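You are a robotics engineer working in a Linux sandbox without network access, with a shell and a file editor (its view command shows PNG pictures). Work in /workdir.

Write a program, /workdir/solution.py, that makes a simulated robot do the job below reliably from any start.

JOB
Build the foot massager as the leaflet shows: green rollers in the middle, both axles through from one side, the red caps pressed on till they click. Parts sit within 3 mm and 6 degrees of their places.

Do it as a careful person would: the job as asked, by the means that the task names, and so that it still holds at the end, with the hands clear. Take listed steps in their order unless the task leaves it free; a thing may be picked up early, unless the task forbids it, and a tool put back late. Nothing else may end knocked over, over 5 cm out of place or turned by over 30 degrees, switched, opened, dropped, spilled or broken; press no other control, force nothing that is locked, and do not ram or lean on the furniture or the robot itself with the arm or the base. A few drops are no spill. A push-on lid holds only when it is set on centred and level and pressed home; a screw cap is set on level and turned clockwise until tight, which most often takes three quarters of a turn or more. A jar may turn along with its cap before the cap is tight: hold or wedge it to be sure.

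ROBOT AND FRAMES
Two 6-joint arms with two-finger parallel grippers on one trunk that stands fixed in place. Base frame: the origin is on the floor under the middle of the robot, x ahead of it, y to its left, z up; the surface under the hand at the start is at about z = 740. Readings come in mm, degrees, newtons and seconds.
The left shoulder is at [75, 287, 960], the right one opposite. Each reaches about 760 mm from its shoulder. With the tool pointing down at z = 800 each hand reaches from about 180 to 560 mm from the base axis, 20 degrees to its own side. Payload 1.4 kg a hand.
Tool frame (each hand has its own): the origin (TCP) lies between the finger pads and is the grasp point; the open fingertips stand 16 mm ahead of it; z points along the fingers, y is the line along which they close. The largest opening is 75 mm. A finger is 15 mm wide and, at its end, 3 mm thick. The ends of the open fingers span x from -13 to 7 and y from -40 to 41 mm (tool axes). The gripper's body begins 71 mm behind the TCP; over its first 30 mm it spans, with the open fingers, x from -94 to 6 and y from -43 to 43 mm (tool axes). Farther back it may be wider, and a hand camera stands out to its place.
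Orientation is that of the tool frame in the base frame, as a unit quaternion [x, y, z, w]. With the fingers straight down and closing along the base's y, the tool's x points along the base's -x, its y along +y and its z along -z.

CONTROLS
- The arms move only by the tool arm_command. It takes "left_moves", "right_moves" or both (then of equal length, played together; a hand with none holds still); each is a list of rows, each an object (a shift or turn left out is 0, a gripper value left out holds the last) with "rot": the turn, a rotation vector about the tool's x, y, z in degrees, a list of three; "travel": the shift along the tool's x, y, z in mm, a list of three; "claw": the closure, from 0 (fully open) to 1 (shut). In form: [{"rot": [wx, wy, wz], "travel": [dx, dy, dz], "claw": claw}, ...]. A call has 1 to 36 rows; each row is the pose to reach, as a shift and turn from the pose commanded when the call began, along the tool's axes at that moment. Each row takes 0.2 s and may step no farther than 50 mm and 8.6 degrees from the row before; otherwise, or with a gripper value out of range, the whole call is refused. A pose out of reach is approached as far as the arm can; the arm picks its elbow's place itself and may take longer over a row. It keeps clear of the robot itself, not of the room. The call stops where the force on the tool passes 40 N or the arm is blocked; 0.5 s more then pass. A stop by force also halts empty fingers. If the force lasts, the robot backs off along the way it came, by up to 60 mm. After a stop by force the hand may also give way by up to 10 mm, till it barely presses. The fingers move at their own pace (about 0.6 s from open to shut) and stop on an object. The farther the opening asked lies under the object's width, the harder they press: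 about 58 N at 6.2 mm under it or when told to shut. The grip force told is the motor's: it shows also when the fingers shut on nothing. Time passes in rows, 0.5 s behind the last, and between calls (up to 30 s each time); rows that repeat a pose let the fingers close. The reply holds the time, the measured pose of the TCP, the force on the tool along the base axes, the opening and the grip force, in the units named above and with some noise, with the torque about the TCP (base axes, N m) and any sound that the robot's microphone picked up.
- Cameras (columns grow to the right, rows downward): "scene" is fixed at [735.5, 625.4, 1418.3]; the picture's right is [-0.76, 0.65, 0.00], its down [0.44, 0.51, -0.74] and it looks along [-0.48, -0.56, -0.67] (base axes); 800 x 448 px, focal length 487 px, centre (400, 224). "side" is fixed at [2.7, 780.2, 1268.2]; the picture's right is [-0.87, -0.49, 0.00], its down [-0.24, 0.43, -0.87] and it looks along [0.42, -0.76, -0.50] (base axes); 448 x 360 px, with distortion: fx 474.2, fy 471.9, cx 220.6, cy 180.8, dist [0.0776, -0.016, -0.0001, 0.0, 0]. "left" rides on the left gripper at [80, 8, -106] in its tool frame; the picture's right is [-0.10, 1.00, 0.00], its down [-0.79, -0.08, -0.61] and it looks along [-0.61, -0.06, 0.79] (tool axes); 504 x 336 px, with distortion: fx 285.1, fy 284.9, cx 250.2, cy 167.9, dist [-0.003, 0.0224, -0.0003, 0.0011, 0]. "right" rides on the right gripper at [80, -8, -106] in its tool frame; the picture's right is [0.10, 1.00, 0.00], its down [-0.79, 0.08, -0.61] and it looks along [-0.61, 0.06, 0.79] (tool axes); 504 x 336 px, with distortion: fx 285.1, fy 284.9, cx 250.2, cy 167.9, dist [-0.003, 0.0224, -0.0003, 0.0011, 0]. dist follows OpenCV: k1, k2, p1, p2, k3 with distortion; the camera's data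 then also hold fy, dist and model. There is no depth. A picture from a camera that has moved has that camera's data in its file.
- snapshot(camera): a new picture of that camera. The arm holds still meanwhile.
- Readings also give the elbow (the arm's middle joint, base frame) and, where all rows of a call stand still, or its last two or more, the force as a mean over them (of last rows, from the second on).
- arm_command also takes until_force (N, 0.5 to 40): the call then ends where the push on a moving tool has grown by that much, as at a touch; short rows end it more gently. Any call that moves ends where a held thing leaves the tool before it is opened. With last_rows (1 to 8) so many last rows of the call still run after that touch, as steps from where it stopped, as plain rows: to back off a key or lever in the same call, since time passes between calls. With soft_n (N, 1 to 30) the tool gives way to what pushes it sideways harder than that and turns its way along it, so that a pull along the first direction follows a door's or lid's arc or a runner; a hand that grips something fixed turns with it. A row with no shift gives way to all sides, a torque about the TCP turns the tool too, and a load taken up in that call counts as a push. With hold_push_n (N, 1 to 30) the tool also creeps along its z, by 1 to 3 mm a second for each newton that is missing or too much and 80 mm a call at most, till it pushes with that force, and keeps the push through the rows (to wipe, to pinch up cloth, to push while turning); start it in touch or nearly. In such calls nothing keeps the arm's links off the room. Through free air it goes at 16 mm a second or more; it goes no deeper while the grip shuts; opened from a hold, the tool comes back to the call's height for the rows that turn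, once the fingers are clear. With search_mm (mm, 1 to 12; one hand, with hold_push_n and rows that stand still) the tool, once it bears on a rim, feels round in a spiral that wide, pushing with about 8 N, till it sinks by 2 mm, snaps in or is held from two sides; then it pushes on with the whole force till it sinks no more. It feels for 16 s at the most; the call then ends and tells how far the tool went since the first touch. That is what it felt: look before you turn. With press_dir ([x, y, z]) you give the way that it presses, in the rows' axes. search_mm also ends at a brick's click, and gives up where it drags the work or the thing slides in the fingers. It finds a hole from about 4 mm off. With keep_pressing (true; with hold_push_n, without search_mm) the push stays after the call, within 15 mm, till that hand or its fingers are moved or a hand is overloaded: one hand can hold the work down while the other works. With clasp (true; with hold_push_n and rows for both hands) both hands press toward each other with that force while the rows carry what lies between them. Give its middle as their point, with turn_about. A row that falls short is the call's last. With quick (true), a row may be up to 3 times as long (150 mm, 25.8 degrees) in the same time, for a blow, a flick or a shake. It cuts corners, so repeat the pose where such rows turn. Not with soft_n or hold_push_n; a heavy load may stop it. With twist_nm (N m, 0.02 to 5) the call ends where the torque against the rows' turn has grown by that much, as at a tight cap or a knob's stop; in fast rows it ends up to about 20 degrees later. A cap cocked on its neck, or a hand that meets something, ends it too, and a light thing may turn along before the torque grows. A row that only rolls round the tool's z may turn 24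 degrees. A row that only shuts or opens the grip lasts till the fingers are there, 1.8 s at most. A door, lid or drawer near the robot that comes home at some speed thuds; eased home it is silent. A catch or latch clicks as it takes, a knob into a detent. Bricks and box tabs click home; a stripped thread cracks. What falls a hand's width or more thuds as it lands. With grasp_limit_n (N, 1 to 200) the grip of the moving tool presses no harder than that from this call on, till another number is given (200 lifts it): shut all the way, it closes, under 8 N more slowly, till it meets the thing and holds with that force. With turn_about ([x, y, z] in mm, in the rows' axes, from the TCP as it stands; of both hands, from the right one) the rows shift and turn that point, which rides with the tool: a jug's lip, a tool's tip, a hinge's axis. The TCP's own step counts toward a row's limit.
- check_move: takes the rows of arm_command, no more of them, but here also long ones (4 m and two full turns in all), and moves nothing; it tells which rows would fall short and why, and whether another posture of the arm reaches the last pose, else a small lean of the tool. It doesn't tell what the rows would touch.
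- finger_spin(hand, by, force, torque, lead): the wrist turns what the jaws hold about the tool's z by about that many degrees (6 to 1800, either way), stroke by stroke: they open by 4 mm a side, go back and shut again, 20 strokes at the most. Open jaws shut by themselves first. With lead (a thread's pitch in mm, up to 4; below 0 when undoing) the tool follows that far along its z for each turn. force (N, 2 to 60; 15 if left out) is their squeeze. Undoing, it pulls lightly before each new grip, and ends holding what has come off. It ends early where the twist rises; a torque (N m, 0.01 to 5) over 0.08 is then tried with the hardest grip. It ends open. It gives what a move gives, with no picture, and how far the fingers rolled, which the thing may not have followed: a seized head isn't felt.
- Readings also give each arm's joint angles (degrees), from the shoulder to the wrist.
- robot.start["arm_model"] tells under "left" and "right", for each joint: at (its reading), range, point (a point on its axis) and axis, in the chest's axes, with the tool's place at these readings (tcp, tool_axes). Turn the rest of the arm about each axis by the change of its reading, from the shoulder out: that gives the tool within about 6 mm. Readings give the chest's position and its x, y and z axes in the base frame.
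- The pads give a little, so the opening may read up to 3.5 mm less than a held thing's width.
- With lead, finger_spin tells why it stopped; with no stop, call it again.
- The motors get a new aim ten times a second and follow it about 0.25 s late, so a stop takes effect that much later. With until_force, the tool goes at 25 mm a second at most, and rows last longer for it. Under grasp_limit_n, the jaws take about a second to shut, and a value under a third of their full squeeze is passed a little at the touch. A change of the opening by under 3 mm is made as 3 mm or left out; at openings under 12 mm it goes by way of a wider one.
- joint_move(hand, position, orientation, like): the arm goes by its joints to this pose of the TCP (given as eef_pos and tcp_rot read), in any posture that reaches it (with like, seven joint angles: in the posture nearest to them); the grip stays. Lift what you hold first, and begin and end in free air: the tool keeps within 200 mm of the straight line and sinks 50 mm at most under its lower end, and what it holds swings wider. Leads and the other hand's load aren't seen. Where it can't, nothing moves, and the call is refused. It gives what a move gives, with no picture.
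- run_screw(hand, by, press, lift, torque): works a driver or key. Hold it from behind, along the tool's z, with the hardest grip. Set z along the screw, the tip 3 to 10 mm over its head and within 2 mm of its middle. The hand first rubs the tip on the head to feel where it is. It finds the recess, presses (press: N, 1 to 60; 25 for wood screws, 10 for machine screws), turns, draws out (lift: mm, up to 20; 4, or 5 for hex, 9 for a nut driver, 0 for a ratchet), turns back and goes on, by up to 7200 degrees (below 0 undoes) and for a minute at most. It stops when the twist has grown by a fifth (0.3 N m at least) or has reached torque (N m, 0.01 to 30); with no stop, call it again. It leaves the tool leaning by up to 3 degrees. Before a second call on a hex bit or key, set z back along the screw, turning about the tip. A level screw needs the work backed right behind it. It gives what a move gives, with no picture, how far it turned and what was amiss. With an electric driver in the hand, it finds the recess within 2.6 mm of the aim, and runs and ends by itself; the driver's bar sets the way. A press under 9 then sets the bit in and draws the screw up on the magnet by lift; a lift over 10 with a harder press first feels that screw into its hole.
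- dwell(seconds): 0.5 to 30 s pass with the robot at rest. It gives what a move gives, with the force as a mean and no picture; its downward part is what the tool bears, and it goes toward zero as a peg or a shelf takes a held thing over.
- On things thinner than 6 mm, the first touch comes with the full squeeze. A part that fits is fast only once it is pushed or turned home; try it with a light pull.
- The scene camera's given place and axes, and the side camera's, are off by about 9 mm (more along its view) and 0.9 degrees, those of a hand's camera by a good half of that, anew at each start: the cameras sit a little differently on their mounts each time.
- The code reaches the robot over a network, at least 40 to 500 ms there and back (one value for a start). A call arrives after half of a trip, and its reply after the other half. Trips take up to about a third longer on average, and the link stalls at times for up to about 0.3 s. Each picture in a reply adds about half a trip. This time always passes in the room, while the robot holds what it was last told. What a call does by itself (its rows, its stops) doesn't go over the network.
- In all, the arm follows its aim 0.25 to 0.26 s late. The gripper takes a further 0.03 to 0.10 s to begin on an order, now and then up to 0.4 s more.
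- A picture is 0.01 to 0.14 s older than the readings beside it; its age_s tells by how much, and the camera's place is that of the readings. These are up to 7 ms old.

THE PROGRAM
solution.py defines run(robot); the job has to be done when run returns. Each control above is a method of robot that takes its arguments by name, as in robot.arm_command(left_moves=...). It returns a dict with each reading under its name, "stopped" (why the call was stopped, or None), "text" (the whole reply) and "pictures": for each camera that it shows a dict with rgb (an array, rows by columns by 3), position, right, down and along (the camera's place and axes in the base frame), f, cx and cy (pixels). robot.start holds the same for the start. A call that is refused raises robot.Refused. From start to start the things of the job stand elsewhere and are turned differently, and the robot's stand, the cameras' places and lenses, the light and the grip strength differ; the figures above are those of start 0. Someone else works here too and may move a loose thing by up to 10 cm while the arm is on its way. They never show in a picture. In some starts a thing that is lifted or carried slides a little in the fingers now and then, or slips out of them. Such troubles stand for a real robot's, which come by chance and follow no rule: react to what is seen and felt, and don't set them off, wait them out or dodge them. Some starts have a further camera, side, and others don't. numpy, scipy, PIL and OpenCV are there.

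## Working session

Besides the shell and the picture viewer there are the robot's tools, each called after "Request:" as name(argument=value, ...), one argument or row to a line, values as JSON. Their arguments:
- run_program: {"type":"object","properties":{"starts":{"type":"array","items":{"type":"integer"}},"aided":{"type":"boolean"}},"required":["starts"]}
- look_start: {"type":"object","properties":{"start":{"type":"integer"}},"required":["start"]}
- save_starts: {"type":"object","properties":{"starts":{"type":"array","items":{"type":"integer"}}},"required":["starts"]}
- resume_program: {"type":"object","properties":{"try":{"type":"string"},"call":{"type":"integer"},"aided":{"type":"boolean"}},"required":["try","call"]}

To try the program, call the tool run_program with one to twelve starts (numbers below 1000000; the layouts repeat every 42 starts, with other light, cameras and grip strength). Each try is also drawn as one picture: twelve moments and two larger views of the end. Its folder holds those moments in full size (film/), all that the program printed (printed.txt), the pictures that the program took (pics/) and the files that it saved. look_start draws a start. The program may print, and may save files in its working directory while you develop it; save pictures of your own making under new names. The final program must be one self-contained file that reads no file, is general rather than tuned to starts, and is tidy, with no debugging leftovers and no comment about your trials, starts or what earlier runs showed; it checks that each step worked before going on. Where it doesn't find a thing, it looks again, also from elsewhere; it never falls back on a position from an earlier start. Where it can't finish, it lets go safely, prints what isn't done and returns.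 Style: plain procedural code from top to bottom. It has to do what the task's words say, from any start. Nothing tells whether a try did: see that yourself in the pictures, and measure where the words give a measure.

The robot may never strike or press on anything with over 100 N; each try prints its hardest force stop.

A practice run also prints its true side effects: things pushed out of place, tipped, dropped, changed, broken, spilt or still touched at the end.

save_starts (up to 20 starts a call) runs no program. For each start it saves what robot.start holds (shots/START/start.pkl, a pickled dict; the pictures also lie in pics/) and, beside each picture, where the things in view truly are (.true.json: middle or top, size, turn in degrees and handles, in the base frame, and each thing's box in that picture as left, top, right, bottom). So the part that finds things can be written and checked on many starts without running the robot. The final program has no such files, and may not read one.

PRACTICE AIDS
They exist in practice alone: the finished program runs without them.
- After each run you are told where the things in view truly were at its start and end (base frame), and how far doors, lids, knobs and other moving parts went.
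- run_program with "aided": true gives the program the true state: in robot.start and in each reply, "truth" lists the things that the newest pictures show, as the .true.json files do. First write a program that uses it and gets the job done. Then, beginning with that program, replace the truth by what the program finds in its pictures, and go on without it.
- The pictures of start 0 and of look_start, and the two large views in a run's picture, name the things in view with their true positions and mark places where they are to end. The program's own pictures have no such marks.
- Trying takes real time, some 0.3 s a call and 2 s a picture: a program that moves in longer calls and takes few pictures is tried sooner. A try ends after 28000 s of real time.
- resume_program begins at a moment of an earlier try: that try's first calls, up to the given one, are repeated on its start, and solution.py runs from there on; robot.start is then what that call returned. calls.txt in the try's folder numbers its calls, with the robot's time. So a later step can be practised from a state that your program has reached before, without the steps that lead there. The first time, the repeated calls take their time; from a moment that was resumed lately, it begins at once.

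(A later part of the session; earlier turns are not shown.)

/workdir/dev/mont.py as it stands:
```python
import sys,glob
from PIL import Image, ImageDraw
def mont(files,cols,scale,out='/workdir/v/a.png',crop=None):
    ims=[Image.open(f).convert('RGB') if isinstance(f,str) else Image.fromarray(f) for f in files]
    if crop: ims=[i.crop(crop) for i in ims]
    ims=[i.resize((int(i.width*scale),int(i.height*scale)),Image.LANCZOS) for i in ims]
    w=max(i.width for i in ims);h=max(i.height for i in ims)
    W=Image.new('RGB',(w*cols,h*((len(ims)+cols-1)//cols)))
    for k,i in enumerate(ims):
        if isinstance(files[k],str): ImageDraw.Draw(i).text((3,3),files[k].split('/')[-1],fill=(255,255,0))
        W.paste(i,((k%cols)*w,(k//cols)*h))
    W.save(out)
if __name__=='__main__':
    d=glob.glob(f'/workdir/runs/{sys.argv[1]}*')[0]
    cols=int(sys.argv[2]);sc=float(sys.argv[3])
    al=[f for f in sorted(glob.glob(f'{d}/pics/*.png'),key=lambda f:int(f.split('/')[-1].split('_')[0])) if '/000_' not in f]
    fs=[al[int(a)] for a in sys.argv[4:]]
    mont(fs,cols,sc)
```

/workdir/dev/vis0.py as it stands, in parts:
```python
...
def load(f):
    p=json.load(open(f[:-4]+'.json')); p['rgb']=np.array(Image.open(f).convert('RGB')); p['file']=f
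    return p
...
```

Request:
run_program(
  starts=[5,16,19,22,17,26,29,31,32,34,35,36],
  aided=true,
)

```text
start 5: the program ran to its end; ended at 1610 s after 873 calls; force stops 0; side effects: none; picture: runs/041_start5/film.png
truly, at the start (base frame, mm): massager frame middle [421.0, 209.0, 767.0], turned -85.0 degrees; ribbed roller middle [476.0, -20.0, 772.0], turned 65.0 degrees; studded roller middle [476.0, -160.0, 772.0], turned -96.0 degrees; ribbed roller middle [401.0, -90.0, 772.0], turned -145.0 degrees; ribbed roller middle [401.0, -160.0, 772.0], turned -158.0 degrees; studded roller middle [401.0, -20.0, 772.0], turned -12.0 degrees; ribbed roller middle [476.0, -90.0, 772.0], turned -96.0 degrees; steel axle middle [304.0, 421.0, 760.0], turned 0.0 degrees; steel axle middle [358.0, 421.0, 760.0], turned 0.0 degrees; axle cap middle [341.0, -61.0, 761.0], turned 90.0 degrees; axle cap middle [341.0, -121.0, 761.0], turned 90.0 degrees; leaflet middle [668.0, 219.0, 873.0], turned -96.0 degrees
truly, at the end (base frame, mm): massager frame middle [355.0, 125.0, 767.0], turned -111.0 degrees; ribbed roller middle [370.0, 73.0, 774.0], turned -21.0 degrees; studded roller middle [324.0, 136.0, 774.0], turned -21.0 degrees; ribbed roller middle [309.0, 97.0, 774.0], turned 159.0 degrees; ribbed roller middle [339.0, 173.0, 774.0], turned -21.0 degrees; studded roller middle [385.0, 112.0, 774.0], turned -21.0 degrees; ribbed roller middle [400.0, 150.0, 774.0], turned -21.0 degrees; steel axle middle [325.0, 138.0, 775.0], turned -21.0 degrees; steel axle middle [386.0, 114.0, 775.0], turned -21.0 degrees; axle cap middle [354.0, 31.0, 775.0], turned 158.0 degrees; axle cap middle [292.0, 55.0, 775.0], turned 158.0 degrees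; leaflet middle [668.0, 219.0, 873.0], turned -96.0 degrees
Mishap: the right hand was stopped on its way
Mishap: the brown part had to be laid afresh
Mishap: the right hand was stopped on its way
Mishap: the brown part had to be laid afresh
Mishap: the brown part had to be laid afresh
Mishap: there is no free way for the left hand
Mishap: there is no free way for the left hand
BUILT

start 16: the program ran to its end; ended at 1167 s after 737 calls; force stops 0; side effects: none; picture: runs/041_start16/film.png
truly, at the start (base frame, mm): massager frame middle [516.0, 52.0, 767.0], turned -157.0 degrees; ribbed roller middle [576.0, -170.0, 772.0], turned 65.0 degrees; studded roller middle [576.0, -310.0, 772.0], turned -96.0 degrees; ribbed roller middle [501.0, -240.0, 772.0], turned -145.0 degrees; ribbed roller middle [501.0, -310.0, 772.0], turned -158.0 degrees; studded roller middle [501.0, -170.0, 772.0], turned -12.0 degrees; ribbed roller middle [576.0, -240.0, 772.0], turned -96.0 degrees; steel axle middle [404.0, 271.0, 760.0], turned 0.0 degrees; steel axle middle [458.0, 271.0, 760.0], turned 0.0 degrees; axle cap middle [441.0, -211.0, 761.0], turned 90.0 degrees; axle cap middle [441.0, -271.0, 761.0], turned 90.0 degrees
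truly, at the end (base frame, mm): massager frame middle [383.0, 2.0, 767.0], turned -91.0 degrees; ribbed roller middle [417.0, 42.0, 774.0], turned 179.0 degrees; studded roller middle [350.0, 1.0, 774.0], turned 179.0 degrees; ribbed roller middle [415.0, -42.0, 774.0], turned 179.0 degrees; ribbed roller middle [349.0, -40.0, 774.0], turned -1.0 degrees; studded roller middle [416.0, 0.0, 774.0], turned 179.0 degrees; ribbed roller middle [351.0, 43.0, 774.0], turned 179.0 degrees; steel axle middle [416.0, 3.0, 775.0], turned 179.0 degrees; steel axle middle [350.0, 5.0, 775.0], turned 179.0 degrees; axle cap middle [414.0, -87.0, 775.0], turned 179.0 degrees; axle cap middle [348.0, -85.0, 775.0], turned 11.0 degrees
BUILT

start 19: the program ran to its end; ended at 1110 s after 704 calls; force stops 0; side effects: none; picture: runs/041_start19/film.png
truly, at the start (base frame, mm): massager frame middle [428.0, -11.0, 767.0], turned 125.0 degrees; ribbed roller middle [476.0, -220.0, 772.0], turned 65.0 degrees; studded roller middle [476.0, -360.0, 772.0], turned -96.0 degrees; ribbed roller middle [401.0, -290.0, 772.0], turned -145.0 degrees; ribbed roller middle [401.0, -360.0, 772.0], turned -158.0 degrees; studded roller middle [401.0, -220.0, 772.0], turned -12.0 degrees; ribbed roller middle [476.0, -290.0, 772.0], turned -96.0 degrees; steel axle middle [304.0, 221.0, 760.0], turned 0.0 degrees; steel axle middle [358.0, 221.0, 760.0], turned 0.0 degrees; axle cap middle [341.0, -261.0, 761.0], turned 90.0 degrees; axle cap middle [341.0, -321.0, 761.0], turned 90.0 degrees
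truly, at the end (base frame, mm): massager frame middle [324.0, -47.0, 767.0], turned 86.0 degrees; ribbed roller middle [360.0, -9.0, 774.0], turned -4.0 degrees; studded roller middle [291.0, -44.0, 774.0], turned -4.0 degrees; ribbed roller middle [353.0, -92.0, 774.0], turned -4.0 degrees; ribbed roller middle [288.0, -86.0, 774.0], turned -4.0 degrees; studded roller middle [357.0, -51.0, 774.0], turned -4.0 degrees; ribbed roller middle [294.0, -3.0, 774.0], turned -4.0 degrees; steel axle middle [291.0, -42.0, 775.0], turned -4.0 degrees; steel axle middle [357.0, -47.0, 775.0], turned -4.0 degrees; axle cap middle [350.0, -136.0, 775.0], turned 176.0 degrees; axle cap middle [284.0, -131.0, 775.0], turned 175.0 degrees
BUILT

start 22: the program ran to its end; ended at 1311 s after 823 calls; force stops 0; side effects: none; picture: runs/041_start22/film.png
truly, at the start (base frame, mm): massager frame middle [479.0, 127.0, 767.0], turned -12.0 degrees; ribbed roller middle [576.0, -20.0, 772.0], turned 65.0 degrees; studded roller middle [576.0, -160.0, 772.0], turned -96.0 degrees; ribbed roller middle [501.0, -90.0, 772.0], turned -145.0 degrees; ribbed roller middle [501.0, -160.0, 772.0], turned -158.0 degrees; studded roller middle [501.0, -20.0, 772.0], turned -12.0 degrees; ribbed roller middle [576.0, -90.0, 772.0], turned -96.0 degrees; steel axle middle [404.0, 421.0, 760.0], turned 0.0 degrees; steel axle middle [458.0, 421.0, 760.0], turned 0.0 degrees; axle cap middle [441.0, -61.0, 761.0], turned 90.0 degrees; axle cap middle [441.0, -121.0, 761.0], turned 90.0 degrees
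truly, at the end (base frame, mm): massager frame middle [358.0, 122.0, 767.0], turned -90.0 degrees; ribbed roller middle [392.0, 80.0, 774.0], turned -180.0 degrees; studded roller middle [325.0, 122.0, 774.0], turned 0.0 degrees; ribbed roller middle [391.0, 161.0, 774.0], turned 0.0 degrees; ribbed roller middle [325.0, 79.0, 774.0], turned 0.0 degrees; studded roller middle [392.0, 120.0, 774.0], turned 0.0 degrees; ribbed roller middle [325.0, 161.0, 774.0], turned -180.0 degrees; steel axle middle [392.0, 124.0, 775.0], turned 0.0 degrees; steel axle middle [325.0, 124.0, 775.0], turned 0.0 degrees; axle cap middle [392.0, 35.0, 775.0], turned -180.0 degrees; axle cap middle [326.0, 35.0, 775.0], turned 0.0 degrees
Mishap: the green part has slipped out
BUILT

start 17: the program ran to its end; ended at 1199 s after 713 calls; force stops 0; side effects: none; picture: runs/041_start17/film.png
truly, at the start (base frame, mm): massager frame middle [483.0, 278.0, 767.0], turned -22.0 degrees; ribbed roller middle [476.0, -20.0, 772.0], turned 65.0 degrees; studded roller middle [476.0, -160.0, 772.0], turned -96.0 degrees; ribbed roller middle [401.0, -90.0, 772.0], turned -145.0 degrees; ribbed roller middle [401.0, -160.0, 772.0], turned -158.0 degrees; studded roller middle [401.0, -20.0, 772.0], turned -12.0 degrees; ribbed roller middle [476.0, -90.0, 772.0], turned -96.0 degrees; steel axle middle [304.0, 421.0, 760.0], turned 0.0 degrees; steel axle middle [358.0, 421.0, 760.0], turned 0.0 degrees; axle cap middle [341.0, -61.0, 761.0], turned 90.0 degrees; axle cap middle [341.0, -121.0, 761.0], turned 90.0 degrees; leaflet middle [760.0, 180.0, 873.0], turned -82.0 degrees
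truly, at the end (base frame, mm): massager frame middle [355.0, 122.0, 767.0], turned -111.0 degrees; ribbed roller middle [400.0, 148.0, 774.0], turned -21.0 degrees; studded roller middle [324.0, 134.0, 774.0], turned -21.0 degrees; ribbed roller middle [370.0, 71.0, 774.0], turned -21.0 degrees; ribbed roller middle [309.0, 95.0, 774.0], turned -21.0 degrees; studded roller middle [385.0, 110.0, 774.0], turned -21.0 degrees; ribbed roller middle [339.0, 172.0, 774.0], turned -21.0 degrees; steel axle middle [325.0, 136.0, 775.0], turned -21.0 degrees; steel axle middle [386.0, 113.0, 775.0], turned -21.0 degrees; axle cap middle [354.0, 29.0, 775.0], turned -21.0 degrees; axle cap middle [292.0, 53.0, 775.0], turned 158.0 degrees
BUILT

start 26: the program did not end by itself; ended at 1066 s after 689 calls; force stops 0; side effects: none; picture: runs/041_start26/film.png
truly, at the start (base frame, mm): massager frame middle [358.0, 176.0, 767.0], turned 168.0 degrees; ribbed roller middle [426.0, -70.0, 772.0], turned 65.0 degrees; studded roller middle [426.0, -210.0, 772.0], turned -96.0 degrees; ribbed roller middle [351.0, -140.0, 772.0], turned -145.0 degrees; ribbed roller middle [351.0, -210.0, 772.0], turned -158.0 degrees; studded roller middle [351.0, -70.0, 772.0], turned -12.0 degrees; ribbed roller middle [426.0, -140.0, 772.0], turned -96.0 degrees; steel axle middle [254.0, 371.0, 760.0], turned 0.0 degrees; steel axle middle [308.0, 371.0, 760.0], turned 0.0 degrees; axle cap middle [291.0, -111.0, 761.0], turned 90.0 degrees; axle cap middle [291.0, -171.0, 761.0], turned 90.0 degrees; leaflet middle [662.0, 70.0, 873.0], turned -100.0 degrees
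truly, at the end (base frame, mm): massager frame middle [329.0, 95.0, 767.0], turned -110.0 degrees; ribbed roller middle [374.0, 123.0, 773.0], turned -20.0 degrees; studded roller middle [426.0, -210.0, 772.0], turned -96.0 degrees; ribbed roller middle [347.0, 45.0, 781.0], turned -110.0 degrees; ribbed roller middle [351.0, -210.0, 772.0], turned -158.0 degrees; studded roller middle [351.0, -70.0, 772.0], turned -12.0 degrees; ribbed roller middle [426.0, -140.0, 772.0], turned -96.0 degrees; steel axle middle [254.0, 371.0, 760.0], turned 0.0 degrees; steel axle middle [308.0, 371.0, 760.0], turned 0.0 degrees; axle cap middle [291.0, -111.0, 761.0], turned 90.0 degrees; axle cap middle [291.0, -171.0, 761.0], turned 90.0 degrees; leaflet middle [662.0, 70.0, 873.0], turned -100.0 degrees
Mishap: the rollers don't stay in their cradles
Mishap: the frame isn't where it was

start 29: the program ran to its end; ended at 1219 s after 650 calls; force stops 0; side effects: none; picture: runs/041_start29/film.png
truly, at the start (base frame, mm): massager frame middle [462.0, 154.0, 767.0], turned 54.0 degrees; ribbed roller middle [526.0, -70.0, 772.0], turned 65.0 degrees; studded roller middle [526.0, -210.0, 772.0], turned -96.0 degrees; ribbed roller middle [451.0, -140.0, 772.0], turned -145.0 degrees; ribbed roller middle [451.0, -210.0, 772.0], turned -158.0 degrees; studded roller middle [451.0, -70.0, 772.0], turned -12.0 degrees; ribbed roller middle [526.0, -140.0, 772.0], turned -95.0 degrees; steel axle middle [353.0, 371.0, 760.0], turned 0.0 degrees; steel axle middle [407.0, 371.0, 760.0], turned 0.0 degrees; axle cap middle [391.0, -111.0, 761.0], turned 90.0 degrees; axle cap middle [385.0, -211.0, 759.0], turned -85.0 degrees
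truly, at the end (base frame, mm): massager frame middle [318.0, 81.0, 767.0], turned 100.0 degrees; ribbed roller middle [358.0, 46.0, 774.0], turned 10.0 degrees; studded roller middle [286.0, 75.0, 774.0], turned -170.0 degrees; ribbed roller middle [343.0, 127.0, 774.0], turned 10.0 degrees; ribbed roller middle [293.0, 34.0, 774.0], turned -170.0 degrees; studded roller middle [351.0, 87.0, 774.0], turned 10.0 degrees; ribbed roller middle [279.0, 114.0, 774.0], turned -170.0 degrees; steel axle middle [350.0, 90.0, 775.0], turned 10.0 degrees; steel axle middle [285.0, 78.0, 775.0], turned -170.0 degrees; axle cap middle [365.0, 2.0, 775.0], turned -171.0 degrees; axle cap middle [301.0, -10.0, 775.0], turned -170.0 degrees
BUILT

start 31: the program ran to its end; ended at 1311 s after 843 calls; force stops 0; side effects: none; picture: runs/041_start31/film.png
truly, at the start (base frame, mm): massager frame middle [549.0, 67.0, 767.0], turned -12.0 degrees; ribbed roller middle [526.0, -70.0, 772.0], turned 65.0 degrees; studded roller middle [526.0, -210.0, 772.0], turned -96.0 degrees; ribbed roller middle [451.0, -140.0, 772.0], turned -145.0 degrees; ribbed roller middle [451.0, -210.0, 772.0], turned -158.0 degrees; studded roller middle [451.0, -70.0, 772.0], turned -12.0 degrees; ribbed roller middle [526.0, -140.0, 772.0], turned -96.0 degrees; steel axle middle [354.0, 371.0, 760.0], turned 0.0 degrees; steel axle middle [408.0, 371.0, 760.0], turned 0.0 degrees; axle cap middle [391.0, -111.0, 761.0], turned 90.0 degrees; axle cap middle [391.0, -171.0, 761.0], turned 90.0 degrees
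truly, at the end (base frame, mm): massager frame middle [341.0, 89.0, 767.0], turned 90.0 degrees; ribbed roller middle [373.0, 130.0, 775.0], turned 0.0 degrees; studded roller middle [308.0, 89.0, 774.0], turned 0.0 degrees; ribbed roller middle [373.0, 47.0, 775.0], turned 0.0 degrees; ribbed roller middle [307.0, 47.0, 774.0], turned 180.0 degrees; studded roller middle [373.0, 88.0, 775.0], turned 180.0 degrees; ribbed roller middle [308.0, 129.0, 774.0], turned 180.0 degrees; steel axle middle [373.0, 92.0, 775.0], turned 0.0 degrees; steel axle middle [308.0, 92.0, 775.0], turned 0.0 degrees; axle cap middle [373.0, 2.0, 775.0], turned 0.0 degrees; axle cap middle [307.0, 2.0, 775.0], turned 179.0 degrees
Mishap: no axle part is to be seen
Mishap: no axle part is to be seen
Mishap: the axle part hasn't come up with the fingers
BUILT

start 32: the program ran to its end; ended at 1375 s after 694 calls; force stops 0; side effects: none; picture: runs/041_start32/film.png
truly, at the start (base frame, mm): massager frame middle [373.0, 86.0, 767.0], turned 167.0 degrees; ribbed roller middle [476.0, -70.0, 772.0], turned 65.0 degrees; studded roller middle [476.0, -210.0, 772.0], turned -96.0 degrees; ribbed roller middle [401.0, -140.0, 772.0], turned -145.0 degrees; ribbed roller middle [401.0, -210.0, 772.0], turned -158.0 degrees; studded roller middle [401.0, -70.0, 772.0], turned -12.0 degrees; ribbed roller middle [476.0, -140.0, 772.0], turned -96.0 degrees; steel axle middle [304.0, 371.0, 760.0], turned 0.0 degrees; steel axle middle [358.0, 371.0, 760.0], turned 0.0 degrees; axle cap middle [341.0, -111.0, 761.0], turned 90.0 degrees; axle cap middle [349.0, -63.0, 759.0], turned -118.0 degrees; leaflet middle [644.0, 201.0, 873.0], turned -88.0 degrees
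truly, at the end (base frame, mm): massager frame middle [325.0, 74.0, 767.0], turned 90.0 degrees; ribbed roller middle [358.0, 113.0, 774.0], turned 0.0 degrees; studded roller middle [292.0, 73.0, 774.0], turned 0.0 degrees; ribbed roller middle [358.0, 32.0, 774.0], turned 0.0 degrees; ribbed roller middle [292.0, 31.0, 774.0], turned 0.0 degrees; studded roller middle [358.0, 74.0, 774.0], turned 0.0 degrees; ribbed roller middle [292.0, 113.0, 774.0], turned 0.0 degrees; steel axle middle [292.0, 76.0, 775.0], turned 0.0 degrees; steel axle middle [358.0, 77.0, 775.0], turned 0.0 degrees; axle cap middle [292.0, -14.0, 775.0], turned 1.0 degrees; axle cap middle [358.0, -13.0, 775.0], turned 180.0 degrees; leaflet middle [644.0, 201.0, 873.0], turned -88.0 degrees
BUILT

start 34: the program ran to its end; ended at 1232 s after 683 calls; force stops 0; side effects: none; picture: runs/041_start34/film.png
truly, at the start (base frame, mm): massager frame middle [324.0, -5.0, 767.0], turned 20.0 degrees; ribbed roller middle [426.0, -220.0, 772.0], turned 65.0 degrees; studded roller middle [426.0, -360.0, 772.0], turned -96.0 degrees; ribbed roller middle [351.0, -290.0, 772.0], turned -145.0 degrees; ribbed roller middle [351.0, -360.0, 772.0], turned -158.0 degrees; studded roller middle [351.0, -220.0, 772.0], turned -12.0 degrees; ribbed roller middle [426.0, -290.0, 772.0], turned -95.0 degrees; steel axle middle [253.0, 221.0, 760.0], turned 0.0 degrees; steel axle middle [307.0, 221.0, 760.0], turned 0.0 degrees; axle cap middle [291.0, -261.0, 761.0], turned 90.0 degrees; axle cap middle [291.0, -321.0, 761.0], turned 90.0 degrees
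truly, at the end (base frame, mm): massager frame middle [381.0, -54.0, 767.0], turned 86.0 degrees; ribbed roller middle [416.0, -16.0, 774.0], turned -4.0 degrees; studded roller middle [348.0, -52.0, 774.0], turned 176.0 degrees; ribbed roller middle [410.0, -98.0, 774.0], turned -4.0 degrees; ribbed roller middle [345.0, -94.0, 774.0], turned 176.0 degrees; studded roller middle [413.0, -57.0, 774.0], turned -4.0 degrees; ribbed roller middle [351.0, -11.0, 774.0], turned 176.0 degrees; steel axle middle [348.0, -49.0, 775.0], turned 176.0 degrees; steel axle middle [414.0, -54.0, 775.0], turned -4.0 degrees; axle cap middle [407.0, -143.0, 775.0], turned 176.0 degrees; axle cap middle [342.0, -138.0, 775.0], turned -3.0 degrees
Mishap: the left hand was stopped on its way
Mishap: the left hand was stopped on its way
Mishap: the left hand was stopped on its way
BUILT

start 35: the program ran to its end; ended at 1273 s after 731 calls; force stops 0; side effects: none; picture: runs/041_start35/film.png
truly, at the start (base frame, mm): massager frame middle [507.0, 43.0, 767.0], turned -140.0 degrees; ribbed roller middle [576.0, -170.0, 772.0], turned 65.0 degrees; studded roller middle [576.0, -310.0, 772.0], turned -96.0 degrees; ribbed roller middle [501.0, -240.0, 772.0], turned -145.0 degrees; ribbed roller middle [501.0, -310.0, 772.0], turned -158.0 degrees; studded roller middle [501.0, -170.0, 772.0], turned -12.0 degrees; ribbed roller middle [576.0, -240.0, 772.0], turned -96.0 degrees; steel axle middle [404.0, 271.0, 760.0], turned 0.0 degrees; steel axle middle [458.0, 271.0, 760.0], turned 0.0 degrees; axle cap middle [441.0, -211.0, 761.0], turned 90.0 degrees; axle cap middle [441.0, -271.0, 761.0], turned 90.0 degrees
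truly, at the end (base frame, mm): massager frame middle [392.0, -11.0, 767.0], turned -91.0 degrees; ribbed roller middle [426.0, 29.0, 774.0], turned -1.0 degrees; studded roller middle [359.0, -11.0, 774.0], turned -1.0 degrees; ribbed roller middle [424.0, -54.0, 774.0], turned -1.0 degrees; ribbed roller middle [358.0, -53.0, 774.0], turned -1.0 degrees; studded roller middle [425.0, -12.0, 774.0], turned -1.0 degrees; ribbed roller middle [360.0, 29.0, 774.0], turned 179.0 degrees; steel axle middle [425.0, -9.0, 775.0], turned -1.0 degrees; steel axle middle [359.0, -8.0, 775.0], turned -1.0 degrees; axle cap middle [423.0, -99.0, 775.0], turned -1.0 degrees; axle cap middle [357.0, -98.0, 775.0], turned -1.0 degrees
BUILT

start 36: the program ran to its end; ended at 1109 s after 717 calls; force stops 0; side effects: none; picture: runs/041_start36/film.png
truly, at the start (base frame, mm): massager frame middle [508.0, 194.0, 767.0], turned -165.0 degrees; ribbed roller middle [476.0, -120.0, 772.0], turned 65.0 degrees; studded roller middle [476.0, -260.0, 772.0], turned -96.0 degrees; ribbed roller middle [401.0, -190.0, 772.0], turned -145.0 degrees; ribbed roller middle [401.0, -260.0, 772.0], turned -158.0 degrees; studded roller middle [401.0, -120.0, 772.0], turned -12.0 degrees; ribbed roller middle [476.0, -190.0, 772.0], turned -96.0 degrees; steel axle middle [304.0, 321.0, 760.0], turned 0.0 degrees; steel axle middle [358.0, 321.0, 760.0], turned 0.0 degrees; axle cap middle [341.0, -161.0, 761.0], turned 90.0 degrees; axle cap middle [341.0, -221.0, 761.0], turned 90.0 degrees
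truly, at the end (base frame, mm): massager frame middle [301.0, 42.0, 767.0], turned -95.0 degrees; ribbed roller middle [337.0, 80.0, 774.0], turned -5.0 degrees; studded roller middle [268.0, 44.0, 774.0], turned -5.0 degrees; ribbed roller middle [330.0, -3.0, 774.0], turned -5.0 degrees; ribbed roller middle [264.0, 2.0, 774.0], turned -5.0 degrees; studded roller middle [333.0, 39.0, 774.0], turned -5.0 degrees; ribbed roller middle [271.0, 84.0, 774.0], turned -5.0 degrees; steel axle middle [268.0, 47.0, 775.0], turned -5.0 degrees; steel axle middle [334.0, 41.0, 775.0], turned -5.0 degrees; axle cap middle [326.0, -48.0, 775.0], turned 175.0 degrees; axle cap middle [260.0, -43.0, 775.0], turned -5.0 degrees
BUILT
```

```bash
cd /workdir; ls runs/041_start26 | grep -v -e '^o[0-9]' -e '^d[0-9]'; cat runs/041_start26/printed.txt | tail; tail -5 runs/041_start26/calls.txt; ./lg 041_start26 | grep -v -e 'look right' -e 'frame seen' -e '   settle' | awk -F'[[ ]' '$2>=100 && $2<=300' | cut -c1-200 | head -70; tail -20 runs/041_start26/log.txt | cut -c1-200
```

```text
calls.txt
film
film.png
log.txt
pics
printed.txt
solution.py
state_mishap398.pkl
state_mishap575.pkl
state_placed.pkl
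state_studied.pkl
texts.txt
Mishap: the rollers don't stay in their cradles
Mishap: the frame isn't where it was
685 1060.7 s arm_command
686 1061.7 s arm_command
687 1062.8 s arm_command
688 1064.4 s arm_command
689 1065.4 s arm_command
[102 215s] held seen 0 1 58 0.83 1 [-0.2  0.1 -0.7 -0.  -0.2  0.1]
[113 227s] creep held up 1 2 [-1.9 -3.5  0.9]
[115 229s] laid 0 -8.00 [-41.6  32.2  34.6]
[117 233s] TRUTH frame [329.0, 95.0, 767.0] -110.0 ribb[-41.7  32.7  33. ]
[121 241s]    seated brown [-45.2  33. ] 49 0.92 [ 6.2 -0.1 -0.   0.  -0.  -0.5] 
[126 254s] close look brown 95 0.59 2 [ 5.9  0.1 -0.3 -0.1 -7.9 -1.8]
[131 261s] shut right 38.80
[131 261s] grasped 0.00 [ 0.2 -0.9 -0.7 -0.3  0.4 -0.3]
[135 269s] held seen 0 1 29 0.37 0 [ 0.  0.  0.  0. -0. -0.]
[135 269s] held seen 4 1 37 0.41 0 [-0.2 -0.   1.1  0.   4.   0. ]
[135 269s] held seen -4 1 27 0.36 0 [ 0.3  0.   0.3  0.  -4.  -0. ]
[135 269s] held seen 8 1 36 0.40 0 [-0.6  0.  -0.6  0.   8.  -0. ]
[135 269s] held seen -8 1 30 0.40 0 [ 0.6  0.   0.7 -0.  -8.  -0. ]
[135 269s] held seen 12 1 35 0.39 0 [-1.   0.  -0.9  0.  12.  -0. ]
[135 269s] held seen -12 1 32 0.42 0 [  0.8   0.    0.9   0.  -12.   -0. ]
[135 269s] held seen 17 1 33 0.39 0 [-1.5  0.  -1.2  0.  17.  -0. ]
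[135 269s] held seen -17 1 31 0.42 0 [  1.3   0.    0.4  -0.  -16.9   0. ]
[135 269s] held seen 22 1 34 0.44 0 [-1.7 -0.  -0.8  0.  22.   0. ]
[135 269s] held seen 28 1 31 0.40 0 [-2.6  0.  -1.8  0.  28.  -0. ]
[135 269s] held seen 34 1 32 0.40 0 [-3.2  0.  -2.   0.  34.  -0. ]
[135 269s]    look left 0 12 0 1.17
[137 274s] held seen 0 1 21 0.78 1 [-2.4  0.6 -1.3  0.   0.4  0.1]
[147 285s] creep held up 6 7 [1.1 1.4 6.8]
[165 305s] creep held up 6 7 [1. 1. 7.]
[182 324s] creep held up 6 7 [0.5 0.5 6.9]
[185 327s] creep held up 0 4 [1.  2.8 3.1]
[187 330s] laid 0 8.00 [33.1 33.9 45.1]
[189 333s] TRUTH frame [329.0, 95.0, 767.0] -110.0 ribb[-41.7  32.7  33. ] ribb[28.8 35.  42. ]91
[194 345s]    seated brown [-45.1  33. ] 41 0.79 [ 6.1 -0.4 -0.  -0.  -0.  -0.5] 
[194 345s]    seated brown [39. 33.] 10 0.19 [-0.  0.  0.  0.  0. -0.] 
[209 365s] creep held up 1 4 [-1.6 -1.4 -5.2]
[211 368s] TRUTH frame [329.0, 95.0, 767.0] -110.0 ribb[-41.7  32.7  33. ] ribb[28.8 35.  41. ]
[215 376s]    seated brown [-45.9  33. ] 49 0.92 [ 6.9 -0.5 -0.  -0.  -0.1 -0.3] 
[215 376s]    seated brown [39. 33.] 8 0.15 [0. 0. 0. 0. 0. 0.] 
[229 394s] creep held up 0 3 [-0.9 -1.3 -9.2]
[231 398s] TRUTH frame [329.0, 95.0, 767.0] -110.0 ribb[-41.7  32.7  33. ] ribb[28.8 35.  41. ]
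[235 405s]    seated brown [-44.8  33. ] 38 0.72 [ 5.8 -0.  -0.1  0.  -0.   0.3] 
[235 405s]    seated brown [39. 33.] 10 0.19 [0. 0. 0. 0. 0. 0.] 
[250 425s] creep held up 1 4 [ 0.9  0.5 -4.5]
[252 429s] TRUTH frame [329.0, 95.0, 767.0] -110.0 ribb[-41.7  32.7  33. ] ribb[28.8 35.  41. ]
[256 436s]    seated brown [-45.6  33. ] 47 0.89 [ 6.6 -0.1 -0.   0.  -0.  -0.4] 
[256 436s]    seated brown [28.4 33. ] 39 0.74 [10.6 -1.5  0.1  0.  -0.  -0.2] 
[278 464s] shut right 38.70
[283 470s] creep held up 2 4 [ 2.3  4.2 -0.1]
[286 473s] shifted brown 16.09 [-5.5  2.6  0.6  0.3  1.1 -0. ]
[288 476s] TRUTH frame [329.0, 95.0, 767.0] -110.0 ribb[-41.7  32.7  33. ] ribb[39.2 35.6 41. ]87
[292 484s]    seated brown [-45.4  33. ] 47 0.90 [ 6.4 -0.2 -0.  -0.  -0.  -0.6] 
[292 484s]    seated brown [38.7 33. ] 30 0.58 [ 0.3 -2.4  0.1  0.  -0.1 -0.1] 
[655 1008s] creep held up 0 4 [ 4.9  5.7 -2.7]
[657 1011s] TRUTH frame [329.0, 95.0, 767.0] -110.0 ribb[-41.7  32.7  33. ] ribb[40.8 34.  41. ]
[657 1011s]    look right 0 0 15 1
[659 1017s] frame seen right 179 1.00 [ 0.   0.3  0.2 -0.1 -0.1 -0.1]
[659 1017s]    look right 0 0 0 1
[661 1019s] frame seen right 144 0.99 [ 0.4 -0.6  0.6 -0.3  0.1  0.2]
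[661 1019s]    seated brown [-42.2  33. ] 51 0.96 [ 3.2 -0.6 -0.   0.   0.1  0.2] 
[661 1019s]    seated brown [39.3 33. ] 32 0.63 [-0.4 -1.6  0.1 -0.   0.  -0.3] 
[664 1027s] frame seen right 154 1.00 [-0.3 -0.1  0.1  0.1 -0.   0.2]
[672 1036s]    settle right [10.7 10.7 10.7 10.7 10.7 10.7 11.2 11.4 11.3]
[675 1039s]    settle right [ 8.8  9.7 11.1]
[675 1039s] creep held up 0 4 [ 7.1  8.3 -1.4]
[677 1042s] TRUTH frame [329.0, 95.0, 767.0] -110.0 ribb[-41.7  32.7  33. ] ribb[40.8 34.  41. ]
[677 1042s]    look right 0 0 15 1
[679 1048s] frame seen right 178 1.00 [-0.2  0.3  0.3 -0.1 -0.1 -0.2]
[679 1048s]    look right 0 0 0 1
[681 1051s] frame seen right 138 0.99 [ 0.7 -0.8  0.4 -0.2  0.1  0.2]
[681 1051s]    seated brown [-42.8  33. ] 49 0.92 [ 3.8 -0.3 -0.  -0.   0.1 -0.4] 
[681 1051s]    seated brown [39.4 33. ] 33 0.63 [-0.4 -0.4  0.1  0.  -0.   0.1] 
[684 1059s] frame seen right 149 1.00 [-0.4 -0.   0.   0.1 -0.   0.1]
```

View /workdir/runs/041_start26/film.png

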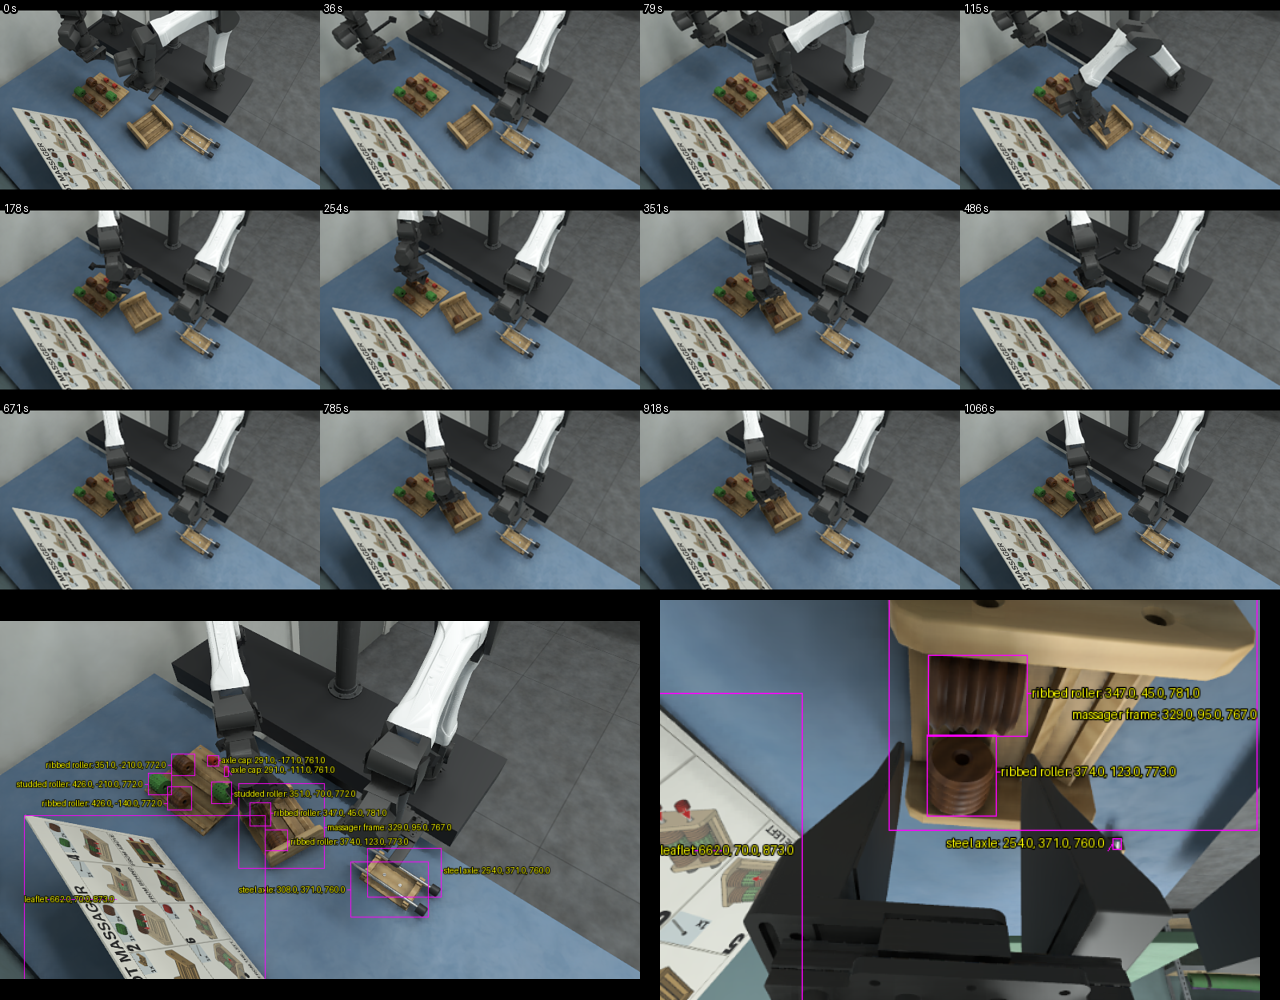

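```bash
cd /workdir && dmesg 2>/dev/null | tail -5; cat /sys/fs/cgroup/memory.events 2>/dev/null; cat /sys/fs/cgroup/memory.peak 2>/dev/null; ls runs/041_start26/pics | wc -l; for s in 5 22 31; do ls runs/041_start$s/pics | wc -l; done; grep -n -e identify -e parts runs/041_start26/log.txt | head -20 | cut -c1-260; cat > /tmp/t19.py <<'EOF'
import sys; sys.path.insert(0,'/workdir/dev')
from lib import *
d='/workdir/runs/041_start26'
print(sorted(os.path.basename(f) for f in glob.glob(d+'/o1[23]*')))
ims=[np.array(Image.open(d+f'/{n}.jpg').resize((756,504))) for n in ('o126_look0','o126_look1','o135_held0','o137_held0')]
Image.fromarray(np.vstack([np.hstack(ims[:2]),np.hstack(ims[2:])])).save('/tmp/m.png')
D=pickle.load(open(d+'/state_mishap398.pkl','rb'))[2]['truth']
last=None
for n in sorted(D):
    r=[(t['centre'],t['yaw'],t['tilt']) for t in D[n] if 'ribb' in t['name'] and norm(np.array(t['centre'][:2])-(351,-140))<50]
    if r and r!=last and n<140: print(n,r); last=r
EOF
python3 /tmp/t19.py
```

```text
244
286
288
350
34:[49 95s]    identify brown [ 348. -216.  769.] 4 134 0.99 3 [ 348.7 -215.   770.2] [-0.4 10.   0.6]
35:[49 95s]    identify brown [428. -72. 769.] 3 140 0.97 3 [424.5 -75.2 768.5] [ 0.4 10.  -0.7]
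36:[49 95s]    identify brown [ 428. -144.  769.] 2 83 0.85 2 [ 424.1 -145.8  770.7] [ 0.1 10.  -0.6]
37:[49 95s]    identify brown [ 348. -144.  769.] 3 102 0.86 2 [ 347.  -144.7  779. ] [9.9 0.1 1. ]
38:[49 95s]    identify brown [ 352. -180.  769.] 2 15 0.14 0 [ 352. -180.  769.] [ 0. 10.  0.]
39:[49 95s]    identify brown [ 432. -108.  769.] 3 10 0.19 0 [ 432. -108.  769.] [ 0. 10.  0.]
40:[49 95s]    identify brown [ 636. -152.  769.] 1 13 0.29 0 [ 636. -152.  769.] [5.  8.7 0. ]
41:[49 95s]    identify green [352. -72. 769.] 4 158 1.00 3 [349.7 -74.6 767.4] [-0.1 10.   0. ]
42:[49 95s]    identify green [ 424. -212.  769.] 3 146 1.00 3 [ 424.7 -215.2  767.4] [ 0.  10.  -0.1]
43:[49 95s]    identify green [ 356. -108.  769.] 4 20 0.28 0 [ 356. -108.  794.] [ 5.  -5.   7.1]
44:[49 95s]    identify cap [ 292. -112.  758.] 2 47 0.98 2 [ 288.1 -113.4  757.5] [ 0.3 10.  -0.4]
45:[49 95s]    identify cap [ 288. -172.  758.] 2 50 0.98 2 [ 288.2 -173.2  757.6] [-0.2 10.   0.2]
46:[49 95s]    identify cap [ 640. -164.  758.] 1 0 0.00 0 [ 640. -164.  758.] [10.  0.  0.]
47:[49 95s]    identify axle [308. 460. 758.] 1 111 0.96 1 [312.7 448.3 758.3] [  0. -10.  -0.]
48:[49 95s]    identify axle [252. 464. 758.] 1 125 0.96 1 [257.2 448.4 758.8] [ -0.  -10.    0.1]
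49:[49 95s]    identify axle [136. 360. 758.] 1 32 0.54 0 [150.4 369.1 755.2] [-0.1 10.  -0.2]
50:[49 95s]    identify axle [132.  76. 758.] 1 48 0.42 0 [153.1  84.  752.2] [ 0.1 10.   0.2]
51:[49 95s]    identify axle [132. 340. 758.] 1 30 0.45 0 [144.7 344.9 753.2] [ 0.4 10.   0. ]
52:[49 95s]    identify axle [132. 240. 758.] 1 22 0.23 0 [133.8 249.8 758. ] [1.8 9.8 0. ]
53:[49 95s] parts [('brown', array([ 348.7, -215. ,  770.2]), 92), ('brown', array([424.5, -75.2, 768.5]), 88), ('brown', array([ 424.1, -145.8,  770.7]), 89), ('brown', array([ 347. , -144.7,  779. ]), 1), ('green', array([349.7, -74.6, 767.4]), 91), ('green'
['o121_seated-1.jpg', 'o121_seated1.jpg', 'o126_look0.jpg', 'o126_look1.jpg', 'o135_held0.jpg', 'o137_held0.jpg']
0 [([351.0, -140.0, 772.0], -145.0, 90)]
131 [([351.0, -140.0, 772.0], 162.0, 90)]
132 [([351.0, -140.0, 782.0], 42.0, 90)]
133 [([352.0, -141.0, 833.0], 44.0, 90)]
```

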